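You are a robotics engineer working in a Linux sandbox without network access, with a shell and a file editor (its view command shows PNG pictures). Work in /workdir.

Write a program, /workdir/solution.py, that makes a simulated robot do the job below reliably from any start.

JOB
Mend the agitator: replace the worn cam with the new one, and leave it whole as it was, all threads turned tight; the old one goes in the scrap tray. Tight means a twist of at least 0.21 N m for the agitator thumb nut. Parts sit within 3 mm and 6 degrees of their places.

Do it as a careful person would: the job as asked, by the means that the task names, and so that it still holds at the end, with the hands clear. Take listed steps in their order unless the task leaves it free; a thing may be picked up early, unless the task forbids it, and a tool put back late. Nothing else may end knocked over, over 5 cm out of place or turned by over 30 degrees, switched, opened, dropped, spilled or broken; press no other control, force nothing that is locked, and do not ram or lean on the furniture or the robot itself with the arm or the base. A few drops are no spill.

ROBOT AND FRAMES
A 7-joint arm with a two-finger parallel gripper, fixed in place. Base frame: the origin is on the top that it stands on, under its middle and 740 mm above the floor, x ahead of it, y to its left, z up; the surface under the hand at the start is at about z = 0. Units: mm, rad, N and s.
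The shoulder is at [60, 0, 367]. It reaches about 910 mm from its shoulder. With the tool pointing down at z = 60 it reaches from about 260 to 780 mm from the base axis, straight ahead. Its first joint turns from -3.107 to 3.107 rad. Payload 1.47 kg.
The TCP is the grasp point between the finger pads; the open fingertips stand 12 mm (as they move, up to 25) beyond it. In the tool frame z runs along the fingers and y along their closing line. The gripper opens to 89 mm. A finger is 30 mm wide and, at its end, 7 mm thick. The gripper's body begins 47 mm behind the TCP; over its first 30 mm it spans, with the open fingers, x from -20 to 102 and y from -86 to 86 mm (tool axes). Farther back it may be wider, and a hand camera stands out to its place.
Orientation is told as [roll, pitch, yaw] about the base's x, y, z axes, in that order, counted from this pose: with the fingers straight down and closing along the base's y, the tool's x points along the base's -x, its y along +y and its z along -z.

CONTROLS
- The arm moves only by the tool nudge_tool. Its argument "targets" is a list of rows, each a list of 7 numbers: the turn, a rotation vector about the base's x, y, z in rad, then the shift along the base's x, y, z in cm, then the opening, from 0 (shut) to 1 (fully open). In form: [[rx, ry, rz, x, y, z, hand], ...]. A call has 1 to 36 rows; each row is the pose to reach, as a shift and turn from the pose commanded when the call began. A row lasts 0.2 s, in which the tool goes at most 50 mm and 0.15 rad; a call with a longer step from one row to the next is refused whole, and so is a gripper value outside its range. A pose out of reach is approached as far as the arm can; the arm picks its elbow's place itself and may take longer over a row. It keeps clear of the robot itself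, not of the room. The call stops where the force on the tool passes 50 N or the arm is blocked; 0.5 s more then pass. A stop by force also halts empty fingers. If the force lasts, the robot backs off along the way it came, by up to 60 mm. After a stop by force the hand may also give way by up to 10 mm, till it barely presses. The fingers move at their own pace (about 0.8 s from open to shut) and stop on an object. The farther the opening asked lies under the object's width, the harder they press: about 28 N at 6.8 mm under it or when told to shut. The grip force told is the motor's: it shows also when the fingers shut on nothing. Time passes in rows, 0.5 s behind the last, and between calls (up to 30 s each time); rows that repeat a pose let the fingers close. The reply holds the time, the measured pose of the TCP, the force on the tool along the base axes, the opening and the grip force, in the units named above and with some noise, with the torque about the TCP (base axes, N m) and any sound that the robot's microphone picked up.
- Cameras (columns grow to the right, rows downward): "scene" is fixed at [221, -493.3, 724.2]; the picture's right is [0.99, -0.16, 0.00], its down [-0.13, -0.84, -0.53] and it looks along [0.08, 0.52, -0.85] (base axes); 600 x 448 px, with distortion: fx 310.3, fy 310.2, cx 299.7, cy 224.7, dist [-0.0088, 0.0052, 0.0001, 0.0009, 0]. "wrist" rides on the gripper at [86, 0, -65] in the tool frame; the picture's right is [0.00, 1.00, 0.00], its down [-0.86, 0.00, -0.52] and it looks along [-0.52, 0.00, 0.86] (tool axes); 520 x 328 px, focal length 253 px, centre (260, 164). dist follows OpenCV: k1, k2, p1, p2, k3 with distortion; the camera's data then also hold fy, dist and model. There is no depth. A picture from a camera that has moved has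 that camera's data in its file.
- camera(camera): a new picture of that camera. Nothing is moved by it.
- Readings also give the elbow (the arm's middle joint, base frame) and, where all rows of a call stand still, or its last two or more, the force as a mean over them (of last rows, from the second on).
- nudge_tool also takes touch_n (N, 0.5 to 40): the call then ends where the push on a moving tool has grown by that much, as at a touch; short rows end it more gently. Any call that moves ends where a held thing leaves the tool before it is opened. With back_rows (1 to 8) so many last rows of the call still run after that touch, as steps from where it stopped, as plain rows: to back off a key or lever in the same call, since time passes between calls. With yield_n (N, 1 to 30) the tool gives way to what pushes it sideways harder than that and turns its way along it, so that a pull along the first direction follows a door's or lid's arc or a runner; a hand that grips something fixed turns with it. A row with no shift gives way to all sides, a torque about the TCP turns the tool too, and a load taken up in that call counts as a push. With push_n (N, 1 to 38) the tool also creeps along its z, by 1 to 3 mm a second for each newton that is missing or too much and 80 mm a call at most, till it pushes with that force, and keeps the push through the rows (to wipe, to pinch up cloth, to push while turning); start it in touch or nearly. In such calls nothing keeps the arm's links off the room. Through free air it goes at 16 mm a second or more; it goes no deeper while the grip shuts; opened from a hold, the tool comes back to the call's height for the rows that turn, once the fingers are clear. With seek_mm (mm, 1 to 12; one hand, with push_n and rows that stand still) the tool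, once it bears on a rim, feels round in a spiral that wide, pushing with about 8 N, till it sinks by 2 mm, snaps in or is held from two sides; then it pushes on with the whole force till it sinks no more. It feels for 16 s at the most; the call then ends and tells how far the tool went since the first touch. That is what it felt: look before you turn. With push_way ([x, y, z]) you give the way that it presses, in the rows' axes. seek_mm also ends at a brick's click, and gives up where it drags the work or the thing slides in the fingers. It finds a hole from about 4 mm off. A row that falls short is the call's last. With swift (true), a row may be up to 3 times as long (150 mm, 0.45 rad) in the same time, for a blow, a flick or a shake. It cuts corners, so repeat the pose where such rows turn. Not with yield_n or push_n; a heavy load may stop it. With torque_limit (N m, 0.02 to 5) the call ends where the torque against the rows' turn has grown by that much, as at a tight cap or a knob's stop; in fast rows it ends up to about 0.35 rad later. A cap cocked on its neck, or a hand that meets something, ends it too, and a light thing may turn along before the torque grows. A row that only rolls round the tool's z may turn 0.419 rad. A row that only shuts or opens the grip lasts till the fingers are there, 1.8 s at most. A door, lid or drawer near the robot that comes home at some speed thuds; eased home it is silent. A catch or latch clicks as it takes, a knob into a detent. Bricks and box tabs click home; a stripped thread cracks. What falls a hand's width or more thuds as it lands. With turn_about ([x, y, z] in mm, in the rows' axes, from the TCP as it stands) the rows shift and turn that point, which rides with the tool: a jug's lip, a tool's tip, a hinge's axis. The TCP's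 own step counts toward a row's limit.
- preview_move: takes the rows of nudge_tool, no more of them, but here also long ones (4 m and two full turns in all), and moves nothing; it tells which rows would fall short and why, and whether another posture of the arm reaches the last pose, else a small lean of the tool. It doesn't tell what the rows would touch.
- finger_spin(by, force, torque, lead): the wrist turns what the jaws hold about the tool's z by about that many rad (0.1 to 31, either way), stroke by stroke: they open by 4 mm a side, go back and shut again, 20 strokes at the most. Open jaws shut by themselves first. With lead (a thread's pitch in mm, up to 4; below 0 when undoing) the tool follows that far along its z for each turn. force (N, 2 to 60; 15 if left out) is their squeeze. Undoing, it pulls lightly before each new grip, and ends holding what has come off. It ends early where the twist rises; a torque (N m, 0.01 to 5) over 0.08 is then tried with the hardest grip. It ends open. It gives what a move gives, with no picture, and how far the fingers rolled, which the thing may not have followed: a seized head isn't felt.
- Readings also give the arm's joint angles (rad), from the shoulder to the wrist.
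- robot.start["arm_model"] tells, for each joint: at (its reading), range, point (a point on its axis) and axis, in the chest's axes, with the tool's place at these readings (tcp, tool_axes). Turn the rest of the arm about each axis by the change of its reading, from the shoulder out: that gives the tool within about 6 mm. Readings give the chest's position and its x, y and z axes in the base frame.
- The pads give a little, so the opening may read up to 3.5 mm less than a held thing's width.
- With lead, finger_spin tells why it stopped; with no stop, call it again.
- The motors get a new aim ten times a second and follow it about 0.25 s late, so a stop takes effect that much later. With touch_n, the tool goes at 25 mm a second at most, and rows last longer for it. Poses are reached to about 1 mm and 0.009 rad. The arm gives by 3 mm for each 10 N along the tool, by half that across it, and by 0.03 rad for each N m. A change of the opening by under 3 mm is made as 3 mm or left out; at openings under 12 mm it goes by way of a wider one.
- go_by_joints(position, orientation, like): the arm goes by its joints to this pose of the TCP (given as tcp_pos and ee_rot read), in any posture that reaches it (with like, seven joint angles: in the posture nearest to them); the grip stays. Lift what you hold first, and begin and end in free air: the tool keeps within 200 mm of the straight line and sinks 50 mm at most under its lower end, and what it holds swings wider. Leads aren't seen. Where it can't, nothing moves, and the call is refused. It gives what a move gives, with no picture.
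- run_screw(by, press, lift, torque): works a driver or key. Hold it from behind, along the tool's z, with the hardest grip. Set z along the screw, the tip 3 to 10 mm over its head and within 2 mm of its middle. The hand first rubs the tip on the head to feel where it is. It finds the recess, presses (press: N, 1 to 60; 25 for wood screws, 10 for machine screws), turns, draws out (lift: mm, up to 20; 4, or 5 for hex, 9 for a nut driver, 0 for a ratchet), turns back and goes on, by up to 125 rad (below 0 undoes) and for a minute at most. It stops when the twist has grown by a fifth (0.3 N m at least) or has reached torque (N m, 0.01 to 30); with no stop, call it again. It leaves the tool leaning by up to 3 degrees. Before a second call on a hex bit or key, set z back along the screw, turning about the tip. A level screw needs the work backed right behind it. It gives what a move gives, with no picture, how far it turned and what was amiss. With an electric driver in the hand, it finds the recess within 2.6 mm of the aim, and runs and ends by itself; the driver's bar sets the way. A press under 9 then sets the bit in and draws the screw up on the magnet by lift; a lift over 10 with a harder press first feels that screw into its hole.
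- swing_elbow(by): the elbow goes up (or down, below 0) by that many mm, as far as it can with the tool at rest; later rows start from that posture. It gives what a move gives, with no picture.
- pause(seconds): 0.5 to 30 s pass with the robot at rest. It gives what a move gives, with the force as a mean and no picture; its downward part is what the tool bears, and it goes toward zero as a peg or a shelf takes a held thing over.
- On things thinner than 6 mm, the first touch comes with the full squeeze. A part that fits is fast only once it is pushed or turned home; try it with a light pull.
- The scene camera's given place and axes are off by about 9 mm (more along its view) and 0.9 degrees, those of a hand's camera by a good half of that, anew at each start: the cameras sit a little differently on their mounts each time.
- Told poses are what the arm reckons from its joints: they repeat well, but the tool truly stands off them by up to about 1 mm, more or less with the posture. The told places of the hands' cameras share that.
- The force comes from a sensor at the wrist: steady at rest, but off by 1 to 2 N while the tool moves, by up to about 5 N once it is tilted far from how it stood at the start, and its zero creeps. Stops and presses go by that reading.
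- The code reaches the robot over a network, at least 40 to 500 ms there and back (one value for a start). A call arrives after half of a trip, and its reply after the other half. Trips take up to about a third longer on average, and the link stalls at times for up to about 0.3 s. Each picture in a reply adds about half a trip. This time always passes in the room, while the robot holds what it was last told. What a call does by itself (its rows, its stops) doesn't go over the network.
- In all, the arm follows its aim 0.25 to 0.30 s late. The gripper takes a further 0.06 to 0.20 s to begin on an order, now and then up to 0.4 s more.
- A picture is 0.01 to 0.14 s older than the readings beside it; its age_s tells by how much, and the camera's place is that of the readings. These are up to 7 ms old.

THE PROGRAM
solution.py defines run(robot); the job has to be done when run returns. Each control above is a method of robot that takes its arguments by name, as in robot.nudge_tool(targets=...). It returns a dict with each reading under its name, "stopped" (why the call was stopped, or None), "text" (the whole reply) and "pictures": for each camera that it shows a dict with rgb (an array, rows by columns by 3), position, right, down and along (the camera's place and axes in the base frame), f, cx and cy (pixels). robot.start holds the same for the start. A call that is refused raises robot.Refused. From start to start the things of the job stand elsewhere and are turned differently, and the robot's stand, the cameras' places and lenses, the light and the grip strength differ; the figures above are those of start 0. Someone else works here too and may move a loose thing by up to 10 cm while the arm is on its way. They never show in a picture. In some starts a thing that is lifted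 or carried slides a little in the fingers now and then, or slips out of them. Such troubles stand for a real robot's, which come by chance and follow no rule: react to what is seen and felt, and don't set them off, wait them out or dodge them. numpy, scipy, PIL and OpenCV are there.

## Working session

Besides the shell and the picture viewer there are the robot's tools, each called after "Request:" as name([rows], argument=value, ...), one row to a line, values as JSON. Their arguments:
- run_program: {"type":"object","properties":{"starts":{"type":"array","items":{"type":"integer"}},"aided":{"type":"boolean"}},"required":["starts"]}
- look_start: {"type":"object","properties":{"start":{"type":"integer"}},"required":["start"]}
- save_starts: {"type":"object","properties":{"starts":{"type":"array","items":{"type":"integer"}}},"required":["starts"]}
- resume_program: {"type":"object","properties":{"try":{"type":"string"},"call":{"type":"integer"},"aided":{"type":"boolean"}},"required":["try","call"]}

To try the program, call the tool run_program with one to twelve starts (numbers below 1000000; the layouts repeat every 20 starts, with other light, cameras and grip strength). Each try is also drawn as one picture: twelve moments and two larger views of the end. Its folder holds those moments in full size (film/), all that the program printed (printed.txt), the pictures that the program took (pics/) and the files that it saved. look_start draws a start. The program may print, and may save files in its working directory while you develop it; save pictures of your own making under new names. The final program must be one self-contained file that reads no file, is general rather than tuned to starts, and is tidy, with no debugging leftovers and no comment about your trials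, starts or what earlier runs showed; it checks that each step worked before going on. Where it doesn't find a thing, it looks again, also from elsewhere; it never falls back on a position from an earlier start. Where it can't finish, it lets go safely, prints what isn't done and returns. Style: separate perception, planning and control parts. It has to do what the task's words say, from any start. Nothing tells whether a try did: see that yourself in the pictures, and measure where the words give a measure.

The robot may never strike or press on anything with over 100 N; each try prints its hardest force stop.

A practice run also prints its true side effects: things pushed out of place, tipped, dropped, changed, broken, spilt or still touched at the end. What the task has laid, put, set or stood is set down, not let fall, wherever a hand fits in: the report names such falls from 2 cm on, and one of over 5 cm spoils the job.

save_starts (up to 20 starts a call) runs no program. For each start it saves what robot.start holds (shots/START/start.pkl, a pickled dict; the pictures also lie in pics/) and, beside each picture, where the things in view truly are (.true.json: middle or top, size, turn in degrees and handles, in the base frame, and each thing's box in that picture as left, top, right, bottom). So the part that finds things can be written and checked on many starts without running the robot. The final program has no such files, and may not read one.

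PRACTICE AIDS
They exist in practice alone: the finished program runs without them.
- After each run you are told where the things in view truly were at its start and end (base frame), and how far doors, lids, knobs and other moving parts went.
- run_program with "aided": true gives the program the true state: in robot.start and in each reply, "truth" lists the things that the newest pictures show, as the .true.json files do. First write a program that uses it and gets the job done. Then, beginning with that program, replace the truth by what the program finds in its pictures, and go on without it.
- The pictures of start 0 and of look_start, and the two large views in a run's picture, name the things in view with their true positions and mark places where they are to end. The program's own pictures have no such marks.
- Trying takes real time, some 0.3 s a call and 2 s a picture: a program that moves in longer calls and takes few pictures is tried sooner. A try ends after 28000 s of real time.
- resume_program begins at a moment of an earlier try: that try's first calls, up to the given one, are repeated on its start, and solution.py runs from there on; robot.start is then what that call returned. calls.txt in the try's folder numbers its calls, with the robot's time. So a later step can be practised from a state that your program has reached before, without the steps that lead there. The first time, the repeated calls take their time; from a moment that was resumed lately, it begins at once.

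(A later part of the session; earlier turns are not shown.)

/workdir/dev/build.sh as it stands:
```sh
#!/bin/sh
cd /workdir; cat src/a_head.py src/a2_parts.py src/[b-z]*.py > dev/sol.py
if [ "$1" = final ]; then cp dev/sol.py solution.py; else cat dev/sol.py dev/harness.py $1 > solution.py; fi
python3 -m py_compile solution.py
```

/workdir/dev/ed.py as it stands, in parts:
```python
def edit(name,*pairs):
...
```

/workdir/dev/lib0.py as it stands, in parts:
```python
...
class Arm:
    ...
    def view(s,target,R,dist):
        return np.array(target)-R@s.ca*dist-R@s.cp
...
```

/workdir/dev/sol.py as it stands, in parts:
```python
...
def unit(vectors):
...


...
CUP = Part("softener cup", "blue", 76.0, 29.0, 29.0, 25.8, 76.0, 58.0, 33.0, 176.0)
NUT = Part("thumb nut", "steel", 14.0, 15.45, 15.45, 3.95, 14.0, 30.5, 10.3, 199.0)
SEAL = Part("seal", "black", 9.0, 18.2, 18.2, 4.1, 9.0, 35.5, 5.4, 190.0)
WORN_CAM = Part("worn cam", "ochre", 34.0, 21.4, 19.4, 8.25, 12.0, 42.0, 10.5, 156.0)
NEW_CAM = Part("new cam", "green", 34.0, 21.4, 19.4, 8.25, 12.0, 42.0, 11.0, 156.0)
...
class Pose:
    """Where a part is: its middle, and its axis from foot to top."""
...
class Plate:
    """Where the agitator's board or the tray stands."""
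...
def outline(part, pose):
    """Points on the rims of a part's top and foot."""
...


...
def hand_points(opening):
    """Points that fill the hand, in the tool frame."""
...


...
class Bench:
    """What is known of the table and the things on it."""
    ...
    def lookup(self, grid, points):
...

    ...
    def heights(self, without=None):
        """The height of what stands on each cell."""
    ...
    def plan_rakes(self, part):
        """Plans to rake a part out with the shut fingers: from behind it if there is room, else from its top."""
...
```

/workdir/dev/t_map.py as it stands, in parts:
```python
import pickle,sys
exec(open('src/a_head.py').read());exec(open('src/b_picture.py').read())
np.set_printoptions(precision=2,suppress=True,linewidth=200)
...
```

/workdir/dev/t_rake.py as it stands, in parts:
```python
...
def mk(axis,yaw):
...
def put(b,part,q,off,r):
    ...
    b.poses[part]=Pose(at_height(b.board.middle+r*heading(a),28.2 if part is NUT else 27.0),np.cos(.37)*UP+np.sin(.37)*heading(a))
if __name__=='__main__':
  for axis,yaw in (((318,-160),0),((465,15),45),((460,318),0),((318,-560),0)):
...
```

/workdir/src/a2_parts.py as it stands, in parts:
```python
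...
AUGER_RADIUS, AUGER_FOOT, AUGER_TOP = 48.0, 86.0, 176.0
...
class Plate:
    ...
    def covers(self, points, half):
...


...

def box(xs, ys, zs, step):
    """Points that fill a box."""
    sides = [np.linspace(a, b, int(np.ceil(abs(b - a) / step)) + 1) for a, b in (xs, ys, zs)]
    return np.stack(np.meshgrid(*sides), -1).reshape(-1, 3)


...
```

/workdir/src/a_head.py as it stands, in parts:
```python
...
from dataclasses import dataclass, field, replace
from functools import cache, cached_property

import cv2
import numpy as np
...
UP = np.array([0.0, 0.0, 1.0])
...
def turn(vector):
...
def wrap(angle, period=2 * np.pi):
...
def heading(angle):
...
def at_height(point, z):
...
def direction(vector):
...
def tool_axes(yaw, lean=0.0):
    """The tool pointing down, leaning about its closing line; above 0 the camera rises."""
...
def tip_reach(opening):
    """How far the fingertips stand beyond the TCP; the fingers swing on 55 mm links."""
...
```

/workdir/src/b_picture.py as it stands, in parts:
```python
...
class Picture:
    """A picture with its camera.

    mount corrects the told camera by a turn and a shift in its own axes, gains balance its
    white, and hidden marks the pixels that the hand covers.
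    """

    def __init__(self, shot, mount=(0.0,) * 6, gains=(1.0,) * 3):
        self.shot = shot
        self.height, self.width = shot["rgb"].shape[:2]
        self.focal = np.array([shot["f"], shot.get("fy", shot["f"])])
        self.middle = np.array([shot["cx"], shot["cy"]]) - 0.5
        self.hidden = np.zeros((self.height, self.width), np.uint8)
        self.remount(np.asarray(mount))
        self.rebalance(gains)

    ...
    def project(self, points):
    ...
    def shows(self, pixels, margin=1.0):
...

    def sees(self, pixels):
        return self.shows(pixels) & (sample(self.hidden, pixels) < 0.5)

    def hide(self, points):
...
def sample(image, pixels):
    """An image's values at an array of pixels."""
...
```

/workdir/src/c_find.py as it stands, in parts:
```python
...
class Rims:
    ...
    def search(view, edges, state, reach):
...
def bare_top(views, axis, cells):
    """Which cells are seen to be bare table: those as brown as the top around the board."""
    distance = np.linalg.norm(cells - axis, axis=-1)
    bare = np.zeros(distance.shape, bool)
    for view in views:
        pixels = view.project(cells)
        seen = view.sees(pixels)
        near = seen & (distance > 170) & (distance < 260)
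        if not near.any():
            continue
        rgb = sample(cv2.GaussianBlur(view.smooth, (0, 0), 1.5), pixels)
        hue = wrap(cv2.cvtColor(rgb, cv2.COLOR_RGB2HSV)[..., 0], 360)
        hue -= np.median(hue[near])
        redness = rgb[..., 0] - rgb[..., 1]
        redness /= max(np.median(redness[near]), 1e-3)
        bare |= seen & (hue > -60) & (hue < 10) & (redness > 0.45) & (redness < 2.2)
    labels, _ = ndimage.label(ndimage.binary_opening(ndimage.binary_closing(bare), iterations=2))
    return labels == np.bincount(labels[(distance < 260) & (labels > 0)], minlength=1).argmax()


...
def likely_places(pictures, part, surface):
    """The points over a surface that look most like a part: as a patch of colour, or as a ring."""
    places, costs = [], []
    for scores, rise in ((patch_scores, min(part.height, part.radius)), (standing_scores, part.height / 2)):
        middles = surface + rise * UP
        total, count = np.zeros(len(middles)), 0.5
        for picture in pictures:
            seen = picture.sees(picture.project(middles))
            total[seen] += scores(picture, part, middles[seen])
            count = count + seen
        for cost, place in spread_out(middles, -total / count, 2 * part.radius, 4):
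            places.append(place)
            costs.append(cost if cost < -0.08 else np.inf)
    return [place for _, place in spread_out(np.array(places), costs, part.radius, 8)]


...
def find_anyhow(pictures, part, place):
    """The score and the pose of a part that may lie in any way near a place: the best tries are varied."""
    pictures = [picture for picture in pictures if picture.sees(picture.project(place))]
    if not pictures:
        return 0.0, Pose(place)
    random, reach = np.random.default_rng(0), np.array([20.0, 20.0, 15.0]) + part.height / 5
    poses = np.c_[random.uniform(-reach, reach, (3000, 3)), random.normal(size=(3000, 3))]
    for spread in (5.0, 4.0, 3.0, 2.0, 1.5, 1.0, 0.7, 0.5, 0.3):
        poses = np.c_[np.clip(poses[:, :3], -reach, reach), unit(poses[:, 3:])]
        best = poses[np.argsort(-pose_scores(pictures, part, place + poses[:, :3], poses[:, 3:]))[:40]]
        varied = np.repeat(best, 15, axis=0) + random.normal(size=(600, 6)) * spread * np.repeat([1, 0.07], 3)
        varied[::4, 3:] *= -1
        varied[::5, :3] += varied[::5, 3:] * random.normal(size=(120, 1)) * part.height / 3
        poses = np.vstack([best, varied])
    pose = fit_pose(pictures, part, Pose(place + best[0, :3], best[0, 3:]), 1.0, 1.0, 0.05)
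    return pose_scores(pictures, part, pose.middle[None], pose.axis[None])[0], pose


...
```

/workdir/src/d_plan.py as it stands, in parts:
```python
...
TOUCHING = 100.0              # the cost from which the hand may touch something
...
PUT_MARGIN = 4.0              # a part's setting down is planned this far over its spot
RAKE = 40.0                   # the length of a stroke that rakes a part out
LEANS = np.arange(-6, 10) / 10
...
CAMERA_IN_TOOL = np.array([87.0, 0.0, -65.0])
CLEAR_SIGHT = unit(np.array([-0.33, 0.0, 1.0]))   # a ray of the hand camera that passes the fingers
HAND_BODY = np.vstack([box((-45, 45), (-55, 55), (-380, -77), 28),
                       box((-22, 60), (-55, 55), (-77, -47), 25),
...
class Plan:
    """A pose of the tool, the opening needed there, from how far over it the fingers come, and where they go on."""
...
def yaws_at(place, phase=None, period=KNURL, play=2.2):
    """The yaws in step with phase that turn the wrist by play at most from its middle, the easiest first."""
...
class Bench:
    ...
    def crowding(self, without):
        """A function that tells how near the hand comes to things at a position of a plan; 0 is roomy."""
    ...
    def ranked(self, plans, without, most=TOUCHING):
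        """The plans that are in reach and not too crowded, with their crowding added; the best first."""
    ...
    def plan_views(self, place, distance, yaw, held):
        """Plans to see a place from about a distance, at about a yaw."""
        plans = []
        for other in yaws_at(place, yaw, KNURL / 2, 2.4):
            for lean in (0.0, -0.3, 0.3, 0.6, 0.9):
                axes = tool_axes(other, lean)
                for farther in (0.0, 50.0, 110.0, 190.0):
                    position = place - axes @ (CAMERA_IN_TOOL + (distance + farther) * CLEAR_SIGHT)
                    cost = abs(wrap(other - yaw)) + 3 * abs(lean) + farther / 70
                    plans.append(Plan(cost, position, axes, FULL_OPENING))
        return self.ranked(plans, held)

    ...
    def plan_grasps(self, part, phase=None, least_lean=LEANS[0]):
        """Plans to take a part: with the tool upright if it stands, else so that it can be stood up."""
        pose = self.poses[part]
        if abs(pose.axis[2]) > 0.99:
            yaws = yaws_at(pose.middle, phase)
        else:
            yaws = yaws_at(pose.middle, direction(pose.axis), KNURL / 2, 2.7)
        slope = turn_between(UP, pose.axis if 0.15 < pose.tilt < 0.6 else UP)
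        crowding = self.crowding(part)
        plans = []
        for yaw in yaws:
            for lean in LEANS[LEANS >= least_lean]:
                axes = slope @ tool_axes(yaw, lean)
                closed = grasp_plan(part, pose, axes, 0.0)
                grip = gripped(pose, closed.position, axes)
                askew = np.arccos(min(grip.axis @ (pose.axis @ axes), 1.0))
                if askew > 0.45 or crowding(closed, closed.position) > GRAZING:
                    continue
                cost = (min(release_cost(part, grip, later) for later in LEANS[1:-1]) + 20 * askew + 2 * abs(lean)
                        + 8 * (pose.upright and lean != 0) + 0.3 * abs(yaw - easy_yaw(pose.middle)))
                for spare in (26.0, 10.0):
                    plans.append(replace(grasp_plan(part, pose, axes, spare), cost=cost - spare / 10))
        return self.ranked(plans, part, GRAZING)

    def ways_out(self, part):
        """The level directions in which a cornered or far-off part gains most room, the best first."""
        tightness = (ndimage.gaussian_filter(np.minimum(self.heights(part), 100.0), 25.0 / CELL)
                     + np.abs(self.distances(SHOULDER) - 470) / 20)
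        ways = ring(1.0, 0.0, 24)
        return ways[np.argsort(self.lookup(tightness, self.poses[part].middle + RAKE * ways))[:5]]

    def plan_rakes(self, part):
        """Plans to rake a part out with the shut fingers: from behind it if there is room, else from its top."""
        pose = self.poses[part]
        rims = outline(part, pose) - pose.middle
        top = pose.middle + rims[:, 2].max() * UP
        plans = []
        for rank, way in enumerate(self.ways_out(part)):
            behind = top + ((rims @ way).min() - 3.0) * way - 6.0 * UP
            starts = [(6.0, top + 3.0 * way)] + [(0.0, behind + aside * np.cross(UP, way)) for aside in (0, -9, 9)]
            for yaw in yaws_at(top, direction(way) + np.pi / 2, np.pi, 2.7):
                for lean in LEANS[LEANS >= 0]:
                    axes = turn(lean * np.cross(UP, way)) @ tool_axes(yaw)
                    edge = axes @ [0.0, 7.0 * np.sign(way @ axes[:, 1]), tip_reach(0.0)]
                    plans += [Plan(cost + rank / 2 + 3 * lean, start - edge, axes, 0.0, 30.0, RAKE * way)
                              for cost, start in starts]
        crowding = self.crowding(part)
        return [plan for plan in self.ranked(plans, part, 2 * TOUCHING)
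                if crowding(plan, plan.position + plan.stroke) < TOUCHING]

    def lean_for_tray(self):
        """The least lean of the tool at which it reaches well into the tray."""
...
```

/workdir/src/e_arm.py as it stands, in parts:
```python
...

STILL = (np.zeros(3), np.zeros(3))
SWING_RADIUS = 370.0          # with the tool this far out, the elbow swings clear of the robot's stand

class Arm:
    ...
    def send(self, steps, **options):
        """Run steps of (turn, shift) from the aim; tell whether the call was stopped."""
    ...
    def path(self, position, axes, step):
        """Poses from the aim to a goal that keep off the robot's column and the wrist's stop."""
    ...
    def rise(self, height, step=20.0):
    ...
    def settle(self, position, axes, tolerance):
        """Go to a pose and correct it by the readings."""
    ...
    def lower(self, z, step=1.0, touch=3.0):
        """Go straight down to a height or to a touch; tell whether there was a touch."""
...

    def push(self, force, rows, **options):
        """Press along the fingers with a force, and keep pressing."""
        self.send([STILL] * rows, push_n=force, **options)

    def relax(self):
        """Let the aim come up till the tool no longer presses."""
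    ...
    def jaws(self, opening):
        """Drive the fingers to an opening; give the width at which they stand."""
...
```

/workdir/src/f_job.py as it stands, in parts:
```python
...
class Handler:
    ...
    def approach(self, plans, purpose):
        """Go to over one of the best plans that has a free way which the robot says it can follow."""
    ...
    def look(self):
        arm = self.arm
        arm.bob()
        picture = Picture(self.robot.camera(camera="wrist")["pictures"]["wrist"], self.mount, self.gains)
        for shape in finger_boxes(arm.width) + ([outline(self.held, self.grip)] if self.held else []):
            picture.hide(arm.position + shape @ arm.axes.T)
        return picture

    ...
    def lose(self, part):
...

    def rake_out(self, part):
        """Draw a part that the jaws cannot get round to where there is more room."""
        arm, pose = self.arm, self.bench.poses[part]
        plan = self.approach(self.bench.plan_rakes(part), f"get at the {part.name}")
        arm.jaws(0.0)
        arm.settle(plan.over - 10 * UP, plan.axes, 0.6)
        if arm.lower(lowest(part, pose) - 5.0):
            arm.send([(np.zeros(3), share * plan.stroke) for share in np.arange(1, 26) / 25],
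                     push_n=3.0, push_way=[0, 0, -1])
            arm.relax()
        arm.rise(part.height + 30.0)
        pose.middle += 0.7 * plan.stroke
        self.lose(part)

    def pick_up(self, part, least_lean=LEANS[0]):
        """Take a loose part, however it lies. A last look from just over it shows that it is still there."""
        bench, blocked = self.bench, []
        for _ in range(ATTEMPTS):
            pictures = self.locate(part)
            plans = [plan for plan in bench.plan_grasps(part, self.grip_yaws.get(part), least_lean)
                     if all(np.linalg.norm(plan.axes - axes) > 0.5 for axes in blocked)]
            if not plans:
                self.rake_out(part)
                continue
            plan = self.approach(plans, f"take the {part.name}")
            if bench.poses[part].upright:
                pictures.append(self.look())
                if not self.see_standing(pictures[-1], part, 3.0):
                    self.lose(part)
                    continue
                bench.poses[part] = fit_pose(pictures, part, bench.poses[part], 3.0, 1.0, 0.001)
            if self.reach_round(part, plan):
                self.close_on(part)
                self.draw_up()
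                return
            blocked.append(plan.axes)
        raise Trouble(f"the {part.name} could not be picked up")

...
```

```bash
cd /workdir && python3 - <<'E'
import cv2,numpy as np
ims=[cv2.resize(cv2.imread(f'runs/039_start{s}/map.png')[50:250,50:250],None,fx=2,fy=2,interpolation=cv2.INTER_NEAREST) for s in (160,162,164)]
cv2.imwrite('/tmp/maps.png',np.hstack(ims))
E
grep -E "PLACED|= find_anyhow thumb nut \(0\.(5[3-9]|[6-9]).*|rake_out p" runs/039_start167/log.txt | sed -E 's/ +/ /g; s/ Mz.*//;  s/find_anyhow thumb nut//; s/ y[-0-9.]+ t.*//' | cut -c1-130 | sed -n 1,50p; grep -B3 -A6 "^#583" runs/039_start162/log.txt | cut -c1-100;  grep -E "find_anyhow seal \(0.[5-9]" runs/039_start162/log.txt | tail -9 | cut -c1-140
```

```text
!!! PLACED thumb nut [392.05 351.39 70. ]
 =  (0.716, [384.07 353.77 29.76] ax[-0.4 0.11 0.91]) | TRUE [384.0, 354.0, 28.0]
 =  (0.802, [383.87 353.16 27.4 ] ax[ 0.35 -0.17 -0.92]) | TRUE [384.0, 354.0, 28.0]
#172 t360.9 fetch>pick_up>rake_out p[328.2, 337.6, 36.4] y-1.311 F[0.0, -0.8, 0.6]
 =  (0.821, [379.95 354.42 29.26] ax[-0.01 -0.08 -1. ]) | TRUE [383.0, 354.0, 28.0]
!!! PLACED thumb nut [500.78 244.07 66. ]
 =  (0.602, [638.83 578. 4.04] ax[-0.78 -0.28 -0.56]) 1.2s 
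 =  (0.611, [639.83 578.51 2.75] ax[0.79 0.28 0.54]) 1.2s 
 =  (0.554, [689.88 426.85 11.79] ax[0.92 0.36 0.14]) 1.2s 
 =  (0.565, [690.19 424.87 13.85] ax[0.93 0.33 0.14]) 1.2s 
 =  (0.885, [504.69 244.28 27.78] ax[ 0.26 -0.3 0.92]) | TRUE [505.0, 244.0, 28.0]
 =  (0.882, [505.01 243.82 29.17] ax[-0.22 0.31 -0.93]) | TRUE [505.0, 244.0, 28.0]
#627 t1110.9 fetch>pick_up>rake_out p[518.9, 193.3, 38.5] y-2.878 F[-1.7, 0.4, 2.9]
 =  (0.785, [506.87 241.24 28.92] ax[ 0.23 -0.17 0.96]) | TRUE [507.0, 242.0, 28.0]
#656 t1168.5 fetch>pick_up>rake_out p[521.0, 189.7, 52.7] y-2.877 F[-0.9, -0.5, 2.5]
 =  (0.873, [517.14 213.94 23.89] ax[ 0.02 0. -1. ]) | TRUE [517.0, 214.0, 23.0]
!!! PLACED thumb nut [422.41 389.38 66. ]
 =  (0.592, [639.92 578.62 1.94] ax[-0.78 -0.27 -0.56]) 1.2s 
 =  (0.673, [417.62 395.77 28.38] ax[-0.13 0.04 0.99]) | TRUE [418.0, 394.0, 28.0]
 =  (0.915, [418.32 394.06 29.5 ] ax[ 0.24 -0.29 -0.93]) | TRUE [418.0, 394.0, 28.0]
#959 t1610.3 fetch>pick_up>rake_out p[405.3, 443.5, 43.3] y-2.878 F[0.5, 0.1, 0.7]
 =  (0.745, [416.89 397.66 28.76] ax[-0.19 -0.03 0.98]) | TRUE [417.0, 394.0, 28.0]
!!! PLACED seal [425.02 384.24 70. ]
!!! PLACED seal [487.15 381.57 66. ]
#1143 t1902.4 fetch>pick_up>rake_out p[493.1, 425.3, 48.1] y-3.138 F[0.4, 0.4, 0.8]
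#1171 t1957.9 fetch>pick_up>rake_out p[494.9, 423.5, 49.5] y-3.141 F[0.5, 0.4, 0.7]
#1200 t2015.7 fetch>pick_up>rake_out p[500.7, 420.3, 50.9] y-3.14 F[0.3, 0.7, 0.8]
#1259 t2119.5 fetch>pick_up>rake_out p[474.7, 437.8, 43.2] y-2.618 F[0.4, 0.3, 0.7]
#1290 t2180.3 fetch>pick_up>rake_out p[474.6, 439.0, 44.5] y-2.613 F[0.5, 0.4, 0.8]
#1319 t2236.9 fetch>pick_up>rake_out p[475.3, 441.1, 45.5] y-2.612 F[0.8, 0.5, 1.1]
 =  (0.554, [519.1 375.71 20.46] ax[ 0.64 -0.74 0.18]) | TRUE [350.0, 508.0, 7.0]
#1365 t2319.2 fetch>pick_up>rake_out p[475.1, 439.5, 46.0] y-2.616 F[0.5, 0.4, 1.0]
#1460 t2482.8 fetch>pick_up>rake_out p[476.6, 440.2, 45.1] y-2.618 F[0.2, 0.3, 1.1]
#1486 t2535.7 fetch>pick_up>rake_out p[478.1, 439.7, 43.8] y-2.614 F[0.2, 0.3, 1.0]
#1514 t2591.2 fetch>pick_up>rake_out p[489.3, 445.4, 39.8] y-2.878 F[0.2, 0.5, 1.0]
#1574 t2703.4 fetch>pick_up>rake_out p[478.9, 440.6, 39.8] y-2.615 F[0.0, 0.1, 0.7]
 =  (0.543, [521.27 376.23 21.07] ax[ 0.46 -0.86 0.23]) 1.2s 
!!! PLACED seal [398.34 343.13 66. ]
 =  (0.536, [387.95 346.89 52.17] ax[-0.47 0.23 -0.85]) | TRUE [350.0, 508.0, 7.0]
#1725 t2950.5 fetch>pick_up>rake_out p[337.2, 360.3, 43.8] y-1.833 F[-0.6, -0.6, 1.1]
 =  (0.692, [388.95 345.38 53.03] ax[ 0.31 -0.12 -0.94]) | TRUE [350.0, 508.0, 7.0]
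 =  (0.716, [389.68 353.33 46.58] ax[-0.21 0.01 -0.98]) | TRUE [350.0, 508.0, 7.0]
#1804 t3089.8 fetch>pick_up>rake_out p[335.1, 353.0, 39.4] y-1.571 F[-0.9, -0.8, 0.7]
 =  (0.604, [384.33 353.58 55.54] ax[0.04 0.04 1. ]) | TRUE [350.0, 508.0, 7.0]
#1833 t3149.6 fetch>pick_up>rake_out p[329.3, 353.1, 35.6] y-1.571 F[-1.3, -0.8, 0.7]
 =  (0.572, [386.85 353.9 46.22] ax[0.21 0.01 0.98]) | TRUE [350.0, 508.0, 7.0]
#1894 t3252.7 fetch>pick_up>rake_out p[332.3, 353.6, 36.0] y-1.575 F[-0.4, -2.2, 3.6]
 =  (0.708, [385.18 354.4 54.5 ] ax[ 0.34 0.01 -0.94]) | TRUE [350.0, 508.0, 7.0]
#1925 t3315.4 fetch>pick_up>rake_out p[335.5, 367.6, 39.6] y-1.836 F[1.0, -1.0, 3.8]
 =  (0.632, [386.42 355.11 45.18] ax[ 0.2 -0.08 0.98]) | TRUE [350.0, 508.0, 7.0]
#580 t991.1 fetch>pick_up>rake_out>jaws>bob p[238.0, -511.1, 90.9] y0.785 F[-0.3, -0.3, -0.3] Mz0.05
#581 t992.1 fetch>pick_up>rake_out>settle>move p[237.7, -511.1, 80.7] y0.785 F[-0.5, 0.0, -0.5] Mz0.
#582 t998.8 fetch>pick_up>rake_out>lower p[238.3, -511.0, 53.7] y0.785 F[-0.6, 0.0, 0.4] Mz0.05 w0.0
#583 t1004.6 fetch>pick_up>rake_out p[211.3, -484.3, 37.0] y0.785 F[1.4, -1.9, 3.1] Mz0.05 w0.0/20.2
#584 t1005.6 fetch>pick_up>rake_out>relax>bob p[210.0, -483.4, 36.9] y0.785 F[0.9, -1.3, 2.1] Mz0.05
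#585 t1006.9 fetch>pick_up>rake_out>rise>move p[208.9, -482.2, 74.2] y0.784 F[-0.4, -0.3, -0.7] Mz0.
#586 PREVIEW fetch>pick_up>locate>search>inspect>views_of>look_at>approach>can_reach every row is in
#587 t1009.1 search>inspect>views_of>look_at>approach>travel>fly>move p[209.2, -482.9, 221.0] y0.787
#588 t1013.3 search>inspect>views_of>look_at>approach>travel>fly>move p[243.0, -507.9, 220.3] y-0.42
#589 t1014.5 locate>search>inspect>views_of>look_at>approach>travel>move p[242.9, -508.8, 180.6] y-0
   = find_anyhow seal (0.715, [ 248.77 -522.31   30.16] ax[-0.46  0.13  0.88]) | TRUE [249.0, -522.0, 28.0] y150.0 t24  1.1s 
   = find_anyhow seal (0.913, [ 249.   -522.1    28.16] ax[-0.29  0.17  0.94]) | TRUE [249.0, -522.0, 28.0] y150.0 t24  1.2s 
   = find_anyhow seal (0.937, [ 247.07 -519.05   28.38] ax[-0.16  0.14  0.98]) | TRUE [247.0, -519.0, 27.0] y152.0 t23  1.2s 
   = find_anyhow seal (0.923, [ 246.96 -519.47   25.74] ax[-0.19  0.15  0.97]) | TRUE [247.0, -519.0, 27.0] y152.0 t23  1.2s 
   = find_anyhow seal (0.889, [ 247.58 -519.53   26.44] ax[-0.07  0.04  1.  ]) | TRUE [247.0, -519.0, 27.0] y152.0 t23  1.2s 
```

View /tmp/maps.png

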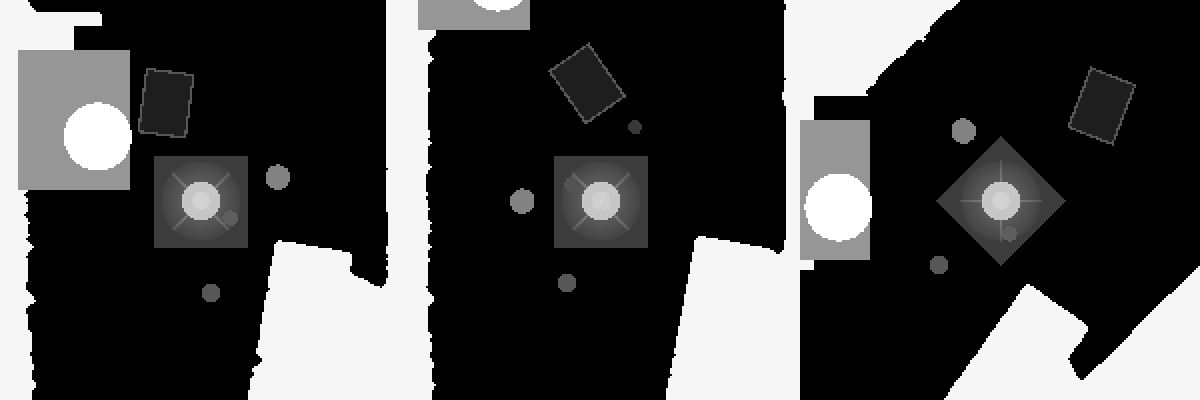

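```bash
cd /workdir && grep -n "sees(" src/*.py && python3 - <<'E'
import sys; sys.path.insert(0,'dev')
from ed import edit
edit('a_head.py',("from functools import cache, cached_property\n","from functools import cache, cached_property\nfrom itertools import product\n"))
edit('a2_parts.py',("def box(xs, ys, zs, step):",'''def behind_auger(axis, eye, points, margin=0.0):
    """Which points the agitator's auger may hide from an eye over it."""
    rises = np.linspace(AUGER_FOOT + 15, AUGER_TOP - 15, 3) - points[..., 2:]
    slope = (eye - points)[..., None, :2] / (eye - points)[..., None, 2:]
    crossings = (points - axis)[..., None, :2] + rises[..., None] * slope
    return np.any((rises > 0) & (np.linalg.norm(crossings, axis=-1) < AUGER_RADIUS + margin), axis=-1)


def box(xs, ys, zs, step):'''))
edit('b_picture.py',
("""    white, and hidden marks the pixels that the hand covers.
""","""    white, hidden marks the pixels that the hand covers, and auger is where that stands, if known.
"""),
("gains=(1.0,) * 3):\n        self.shot = shot\n","gains=(1.0,) * 3, auger=None):\n        self.shot, self.auger = shot, auger\n"),
("""    def sees(self, pixels):
        return self.shows(pixels) & (sample(self.hidden, pixels) < 0.5)
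""","""    def sees(self, points):
        pixels = self.project(points)
        seen = self.shows(pixels) & (sample(self.hidden, pixels) < 0.5)
        return seen if self.auger is None else seen & ~behind_auger(self.auger, self.position, points)
"""))
edit('c_find.py',
("""        pixels = view.project(cells)
        seen = view.sees(pixels)
""","""        seen = view.sees(cells)
"""),
("(0, 0), 1.5), pixels)","(0, 0), 1.5), view.project(cells))"),
("picture.sees(picture.project(middles))","picture.sees(middles)"),
("picture.sees(picture.project(place))","picture.sees(place)"))
edit('d_plan.py',
("""                    cost = abs(wrap(other - yaw)) + 3 * abs(lean) + farther / 70
""","""                    hidden = behind_auger(self.board.middle, position + axes @ CAMERA_IN_TOOL, place, 20.0)
                    cost = abs(wrap(other - yaw)) + 3 * abs(lean) + farther / 70 + 6 * hidden
"""),
("HAND_BODY = ","FINGER_ENDS = box((-15, 15), (-7, 7), (tip_reach(0.0) - 14, tip_reach(0.0)), 3.5)\nHAND_BODY = "),
("""        for rank, way in enumerate(self.ways_out(part)):""","""        crowding = self.crowding(part)
        return [plan for plan in self.ranked(plans, part, 2""","""        for (rank, way), veer, lean in product(enumerate(self.ways_out(part)), (0.0, -0.7, 0.7), LEANS[LEANS > 0]):
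            for yaw in yaws_at(top, direction(way), np.pi / 2, 2.7):
                axes = turn(lean * heading(direction(way) + veer + np.pi / 2)) @ tool_axes(yaw)
                ends = FINGER_ENDS @ axes.T
                ends = ends[ends[:, 2] < ends[:, 2].min() + 6.0]
                tip = at_height(ends.mean(axis=0), ends[:, 2].min())
                behind = ((rims @ way).min() - ((ends - tip) @ way).max() - 3.0) * way - 6.0 * UP
                starts = [(8.0, np.zeros(3))] + [(0.0, behind + aside * np.cross(UP, way)) for aside in (0, -7, 7)]
                plans += [Plan(cost + rank / 2 + 2 * abs(veer) + 3 * lean, top + start - tip, axes, 0.0, 30.0, RAKE * way)
                          for cost, start in starts]
"""))
edit('f_job.py',("""        picture = Picture(self.robot.camera(camera="wrist")["pictures"]["wrist"], self.mount, self.gains)
""","""        shot = self.robot.camera(camera="wrist")["pictures"]["wrist"]
        picture = Picture(shot, self.mount, self.gains, self.bench and self.axis)
"""))
s=open('dev/harness.py').read()
if 'bench.pkl' not in s:
    s+="        if b is not None: _pk.dump(dict(table=b.table,walls=b.walls,board=(b.board.middle,b.board.yaw),tray=b.tray and (b.tray.middle,b.tray.yaw),poses={p.name:(q.middle,q.axis) for p,q in b.poses.items()}),open('bench.pkl','wb'))\n"
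    open('dev/harness.py','w').write(s)
E
dev/build.sh dev/corner.py && python3 dev/t_rake.py
```

```text
src/b_picture.py:69:    def sees(self, pixels):
src/c_find.py:161:        seen = view.sees(pixels)
src/c_find.py:261:            seen = picture.sees(picture.project(middles))
src/c_find.py:283:    pictures = [picture for picture in pictures if picture.sees(picture.project(place))]
(318, -160) thumb nut ['G999999G', '9999--14', '9999999G', 'G999999G'] 0.1s
(318, -160) seal ['G999999G', '9999--25', '9999999G', 'G999999G'] 0.1s
(465, 15) thumb nut ['G999999G', 'G999999G', 'G999999G', 'G999999G'] 0.1s
(465, 15) seal ['G999999G', 'G999999G', 'G999999G', 'G999999G'] 0.1s
(460, 318) thumb nut ['G999999G', 'G999999G', 'G999999G', 'G999999G'] 0.1s
(460, 318) seal ['G999999G', 'G999999G', 'G999999G', 'G999999G'] 0.1s
(318, -560) thumb nut ['G999999G', 'G999999G', 'G9999999', '----9999'] 0.4s
(318, -560) seal ['G999999G', 'G999999G', 'G9999997', '----6999'] 0.4s
```

Request:
run_program(starts=[160,162,164,167,163,166], aided=true)

```text
start 160: the program ran to its end; ended at 2751 s after 1830 calls; force stops 0; side effects: none; picture: runs/040_start160/film.png
truly, at the start (base frame, mm): agitator base middle [318.0, -160.0, 86.0], turned -90.0 degrees; agitator auger middle [318.0, -160.0, 131.0], turned -90.0 degrees; new cam middle [342.0, -390.0, 17.0], turned 63.0 degrees; softener cup middle [318.0, -160.0, 214.0], turned -90.0 degrees; scrap top [231.0, 85.0, 4.0], turned -97.0 degrees
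truly, at the end (base frame, mm): 
thum ok; thum ok; thum ok; seal FAIL the fingers missed the seal

start 162: the program ran to its end; ended at 1504 s after 948 calls; force stops 0; side effects: none; picture: runs/040_start162/film.png
truly, at the start (base frame, mm): agitator base middle [318.0, -560.0, 86.0], turned -90.0 degrees; agitator auger middle [318.0, -560.0, 131.0], turned -90.0 degrees; new cam middle [232.0, -766.0, 17.0], turned -20.0 degrees; softener cup middle [318.0, -560.0, 214.0], turned -90.0 degrees; scrap top [279.0, -259.0, 4.0], turned -55.0 degrees; scrap tray middle [279.0, -259.0, 15.0], turned -55.0 degrees
truly, at the end (base frame, mm): agitator base middle [319.0, -560.0, 86.0], turned -90.0 degrees; agitator auger middle [318.0, -559.0, 131.0], turned -90.0 degrees; new cam middle [232.0, -766.0, 17.0], turned -20.0 degrees; agitator seal middle [386.0, -590.0, 31.0], turned 121.0 degrees; agitator thumb nut middle [403.0, -375.0, 7.0], turned -142.0 degrees; softener cup middle [123.0, -560.0, 38.0], turned -108.0 degrees; worn cam middle [318.0, -560.0, 173.0], turned -90.0 degrees; scrap top [279.0, -259.0, 4.0], turned -55.0 degrees; leaflet middle [610.0, -869.0, 133.0], turned -101.0 degrees; scrap tray middle [279.0, -259.0, 15.0], turned -55.0 degrees
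thum ok; thum ok; thum ok; seal ok; seal ok; seal FAIL the arm finds no way to get at the seal

start 164: the program ran to its end; ended at 2246 s after 1288 calls; force stops 0; side effects: none; picture: runs/040_start164/film.png
truly, at the start (base frame, mm): agitator base middle [465.0, 15.0, 86.0], turned -135.0 degrees; agitator auger middle [465.0, 15.0, 131.0], turned -135.0 degrees; new cam middle [309.0, -147.0, 17.0], turned -114.0 degrees; softener cup middle [465.0, 15.0, 214.0], turned -135.0 degrees; scrap top [720.0, 259.0, 4.0], turned -111.0 degrees
truly, at the end (base frame, mm): agitator base middle [465.0, 15.0, 86.0], turned -135.0 degrees; agitator auger middle [464.0, 15.0, 131.0], turned -135.0 degrees; new cam middle [309.0, -147.0, 17.0], turned -114.0 degrees; agitator seal middle [635.0, 115.0, 5.0], turned -126.0 degrees; agitator thumb nut middle [557.0, 191.0, 7.0], turned -43.0 degrees; softener cup middle [371.0, 190.0, 38.0], turned -105.0 degrees; worn cam middle [465.0, 15.0, 173.0], turned -135.0 degrees; scrap tray middle [720.0, 259.0, 15.0], turned -111.0 degrees
thum ok; thum ok; thum ok; seal ok; seal ok; seal ok;

start 167: the program ran to its end; ended at 1390 s after 788 calls; force stops 0; side effects: none; picture: runs/040_start167/film.png
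truly, at the start (base frame, mm): agitator base middle [460.0, 318.0, 86.0], turned 0.0 degrees; agitator auger middle [460.0, 318.0, 131.0], turned 0.0 degrees; new cam middle [692.0, 188.0, 17.0], turned -18.0 degrees; softener cup middle [460.0, 318.0, 214.0], turned 0.0 degrees; scrap top [126.0, 343.0, 4.0], turned 0.0 degrees
truly, at the end (base frame, mm): agitator base middle [460.0, 318.0, 86.0], turned 0.0 degrees; agitator auger middle [460.0, 318.0, 131.0], turned 0.0 degrees; new cam middle [692.0, 188.0, 17.0], turned -18.0 degrees; agitator seal middle [521.0, 347.0, 34.0], turned -19.0 degrees; agitator thumb nut middle [276.0, 388.0, 7.0], turned 54.0 degrees; softener cup middle [458.0, 121.0, 38.0], turned -22.0 degrees; worn cam middle [460.0, 318.0, 173.0], turned 0.0 degrees; scrap top [126.0, 343.0, 4.0], turned 0.0 degrees; leaflet middle [855.0, 571.0, 133.0], turned 20.0 degrees
thum ok; thum ok; thum ok; seal FAIL the arm finds no way to get at the seal

start 163: the program ran to its end; ended at 3359 s after 1808 calls; force stops 0; side effects: none; picture: runs/040_start163/film.png
truly, at the start (base frame, mm): agitator base middle [490.0, -268.0, 86.0], turned -180.0 degrees; agitator auger middle [490.0, -268.0, 131.0], turned -180.0 degrees; new cam middle [309.0, -202.0, 17.0], turned -31.0 degrees; softener cup middle [490.0, -268.0, 214.0], turned -180.0 degrees; scrap top [755.0, -163.0, 4.0], turned 161.0 degrees
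truly, at the end (base frame, mm): agitator base middle [491.0, -268.0, 86.0], turned -177.0 degrees; agitator auger middle [490.0, -268.0, 131.0], turned -178.0 degrees; new cam middle [309.0, -202.0, 17.0], turned -31.0 degrees; agitator seal middle [420.0, -310.0, 27.0], turned 77.0 degrees; agitator thumb nut middle [301.0, -298.0, 7.0], turned 156.0 degrees; softener cup middle [536.0, -12.0, 38.0], turned -158.0 degrees; worn cam middle [491.0, -268.0, 173.0], turned -177.0 degrees; scrap top [755.0, -163.0, 4.0], turned 161.0 degrees; leaflet middle [250.0, -528.0, 133.0], turned 174.0 degrees; scrap tray middle [755.0, -163.0, 15.0], turned 161.0 degrees
thum ok; thum ok; thum ok; seal FAIL the seal could not be picked up

start 166: the program ran to its end; ended at 2847 s after 1915 calls; force stops 0; side effects: none; picture: runs/040_start166/film.png
truly, at the start (base frame, mm): agitator base middle [409.0, 41.0, 86.0], turned -45.0 degrees; agitator auger middle [409.0, 41.0, 131.0], turned -45.0 degrees; new cam middle [546.0, -171.0, 17.0], turned -2.0 degrees; softener cup middle [409.0, 41.0, 214.0], turned -45.0 degrees; scrap top [255.0, 326.0, 4.0], turned -58.0 degrees; scrap tray middle [255.0, 326.0, 15.0], turned -58.0 degrees
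truly, at the end (base frame, mm): agitator base middle [408.0, 41.0, 86.0], turned -40.0 degrees; agitator auger middle [408.0, 41.0, 131.0], turned -39.0 degrees; new cam middle [546.0, -171.0, 17.0], turned -2.0 degrees; agitator seal middle [454.0, 259.0, 5.0], turned 123.0 degrees; agitator thumb nut middle [525.0, 201.0, 7.0], turned 172.0 degrees; softener cup middle [570.0, -81.0, 38.0], turned -62.0 degrees; worn cam middle [408.0, 41.0, 173.0], turned -40.0 degrees; scrap top [255.0, 326.0, 4.0], turned -58.0 degrees; scrap tray middle [255.0, 326.0, 15.0], turned -58.0 degrees
thum ok; thum ok; thum ok; seal ok; seal ok; seal ok;
```

```bash
cd /workdir && cat > dev/rk.py <<'E'
import re,sys,glob,numpy as np
for f in sorted(glob.glob(f'/workdir/runs/{sys.argv[1]}*/log.txt')):
    print('==',f.split('/')[-2]); out=[]; name=None; last=None; plan=None; n0=0;n=0; pend=None
    for l in open(f):
        m=re.match(r'#(\d+)',l)
        if m: n=int(m.group(1))
        if 'PLACED' in l:
            if out: print(' '.join(out))
            name='seal' if 'seal' in l else 'thumb nut'; out=[name[:4]]; n0=n; last=None; pend=None; first=True
        if not name: continue
        m=re.search(r'= find_anyhow '+name+r' \(([-0-9.]+), \[([^]]*)\].*TRUE \[([^]]*)\] y\S+ t(\S+)',l)
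        if m:
            e=np.array(m.group(2).split(),float); t=np.array(eval(m.group(3)))
            if float(m.group(1))>0.53: err=np.linalg.norm(e-t)
            if pend and last is not None: out.append(f'{pend}{np.linalg.norm((t-last)[:2]):.0f}'); pend=None
            last=t
        m=re.search(r'= approach +Plan\(c(\S+)',l)
        if m: plan=float(m.group(1))
        if re.search(r'>(rake_out|close_on)(>jaws>bob)? p',l):
            if first: out.append(f'[found {n-n0}]'); first=False
        if re.search(r'>rake_out p',l): pend=f'R(c{plan:.0f},e{err:.0f})'
        if re.search(r'pick_up>close_on>jaws>bob p',l): out.append(f'G(c{plan:.0f},e{err:.0f},w'+re.search(r' w([0-9.]+)',l).group(1)+')')
        if 'TROUBLE' in l and 'test' not in l: out.append('!'+('way' if 'no way' in l else 'miss' if 'missed' in l else l.split()[3:7].__str__()))
    print(' '.join(out))
E
python3 dev/rk.py 040 | cut -c1-420
```

```text
== 040_start160
thum [found 60] G(c232,e1,w32.5) G(c-2,e1,w31.9)
thum [found 39] R(c131,e1)3 R(c22,e1)10 R(c16,e1)11 R(c11,e1)34 R(c6,e1)33 G(c37,e1,w14.0) G(c3,e1,w31.9) G(c-2,e1,w31.9)
thum [found 37] R(c17,e0)0 G(c227,e3,w31.6) G(c-2,e3,w31.1)
seal [found 39] G(c7,e3,w24.1) !miss R(c20,e9)0 R(c20,e8)1 !['the', 'seal', 'could', 'not'] R(c20,e4)1 R(c22,e4)1 R(c20,e1)0 R(c14,e5)1 !['the', 'seal', 'could', 'not'] R(c20,e5)0 R(c21,e3)0 R(c21,e2)1 G(c6,e1,w24.1) !miss G(c5,e1,w24.1) !miss R(c15,e1)4 G(c2,e1,w24.1) !miss !miss
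== 040_start162
thum [found 41] R(c18,e1)20 R(c12,e0)35 R(c2,e1)41 G(c3,e1,w31.7)
thum [found 42] R(c16,e1)36 G(c122,e0,w31.7) G(c-3,e0,w31.7)
thum [found 43] R(c17,e0)9 !way G(c225,e1,w32.0) G(c-3,e1,w32.0)
seal [found 47] G(c241,e0,w36.4) G(c-2,e0,w36.4)
seal [found 39] R(c25,e1)8 R(c20,e1)9 R(c16,e1)0 !way G(c154,e1,w36.4) G(c-3,e1,w36.4)
seal !way !way !way !way !way !way !way
== 040_start163
thum [found 39] R(c16,e2)6 G(c211,e1,w31.7) G(c-3,e1,w31.2)
thum [found 40] R(c20,e0)8 G(c112,e1,w30.7) G(c-3,e1,w30.4)
thum [found 59] R(c17,e1)1 R(c16,e6)0 R(c17,e1)4 R(c16,e1)4 G(c222,e1,w32.0) G(c-2,e1,w31.7)
seal [found 39] R(c24,e4)9 R(c18,e1)1 G(c11,e9,w24.0) !miss R(c20,e1)2 G(c11,e6,w24.0) !miss R(c21,e1)1 R(c21,e2)1 R(c17,e8)0 R(c21,e1)0 R(c17,e6)0 !['the', 'seal', 'could', 'not'] R(c21,e1)0 R(c21,e1)0 R(c18,e6)0 R(c21,e1)0 R(c17,e7)1 R(c21,e1)0 !['the', 'seal', 'could', 'not'] R(c16,e6)0 R(c21,e1)1 R(c16,e7)1 R(c22,e1)1 G(c8,e8,w24.0) !miss R(c21,e2)1 R(c16,e5)0 R(c21,e2)1 R(c20,e3)0 R(c21,e1)0 !['the', 'seal', 'co
== 040_start164
thum [found 181] G(c6,e1,w30.7) G(c-3,e1,w30.4)
thum [found 177] R(c19,e1)1 R(c18,e3)6 R(c17,e0)5 G(c221,e0,w30.7) !['a', 'part', 'slipped', 'out'] R(c15,e1)34 G(c13,e0,w32.0) G(c-3,e0,w31.7)
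thum [found 43] G(c7,e1,w31.7) !['a', 'part', 'slipped', 'out'] G(c109,e1,w31.7) G(c-3,e1,w31.7)
seal [found 41] R(c22,e2)4 R(c21,e2)3 G(c12,e0,w35.6) G(c-2,e0,w35.1)
seal [found 41] R(c19,e1)2 R(c16,e2)0 R(c20,e1)1 G(c127,e1,w36.9) G(c-2,e1,w35.9) !['a', 'part', 'slipped', 'out']
seal [found 44] G(c-2,e1,w35.9)
== 040_start166
thum [found 41] R(c17,e1)11 G(c225,e1,w31.7) !['a', 'part', 'slipped', 'out'] G(c2,e1,w30.7) !['a', 'part', 'slipped', 'out'] G(c-2,e1,w30.7)
thum [found 40] G(c137,e1,w32.0) G(c-3,e1,w31.7)
thum [found 39] R(c21,e1)3 R(c19,e1)7 R(c15,e2)16 G(c16,e1,w31.4) G(c-3,e1,w31.4)
seal [found 36] R(c21,e1)1 R(c21,e1)0 R(c14,e9)1 R(c16,e3)1 !['the', 'seal', 'could', 'not'] R(c16,e2)2 R(c16,e3)1 R(c16,e2)3 R(c15,e0)1 G(c139,e7,w24.1) !miss R(c16,e2)4 G(c125,e1,w36.3) G(c-2,e1,w36.0)
seal !way [found 57] R(c138,e1)1 R(c23,e4)6 R(c14,e7)0 !way R(c130,e1)2 R(c19,e4)3 R(c16,e6)0 R(c19,e4)1 R(c139,e1)4 !['the', 'seal', 'could', 'not'] R(c18,e3)3 G(c224,e1,w36.3) G(c-2,e1,w36.3)
seal [found 37] R(c21,e1)4 G(c11,e2,w22.1) !miss R(c21,e1)3 G(c115,e2,w23.8) !miss R(c20,e2)2 G(c5,e14,w24.1) !miss G(c6,e1,w34.6) !['a', 'part', 'slipped', 'out'] G(c9,e0,w24.4) !miss R(c19,e1)4 G(c216,e1,w34.6) G(c-2,e1,w35.3)
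== 040_start167
thum [found 38] R(c17,e1)2 R(c16,e1)1 R(c12,e4)1 R(c16,e1)2 G(c108,e1,w31.5) G(c-2,e1,w31.2)
thum [found 39] R(c17,e0)2 R(c17,e1)2 G(c215,e2,w30.8) G(c-2,e2,w30.4)
thum [found 38] R(c20,e1)2 R(c19,e2)31 G(c137,e1,w31.5) G(c-2,e1,w31.5)
seal !way !way !way !way !way !way !way
```

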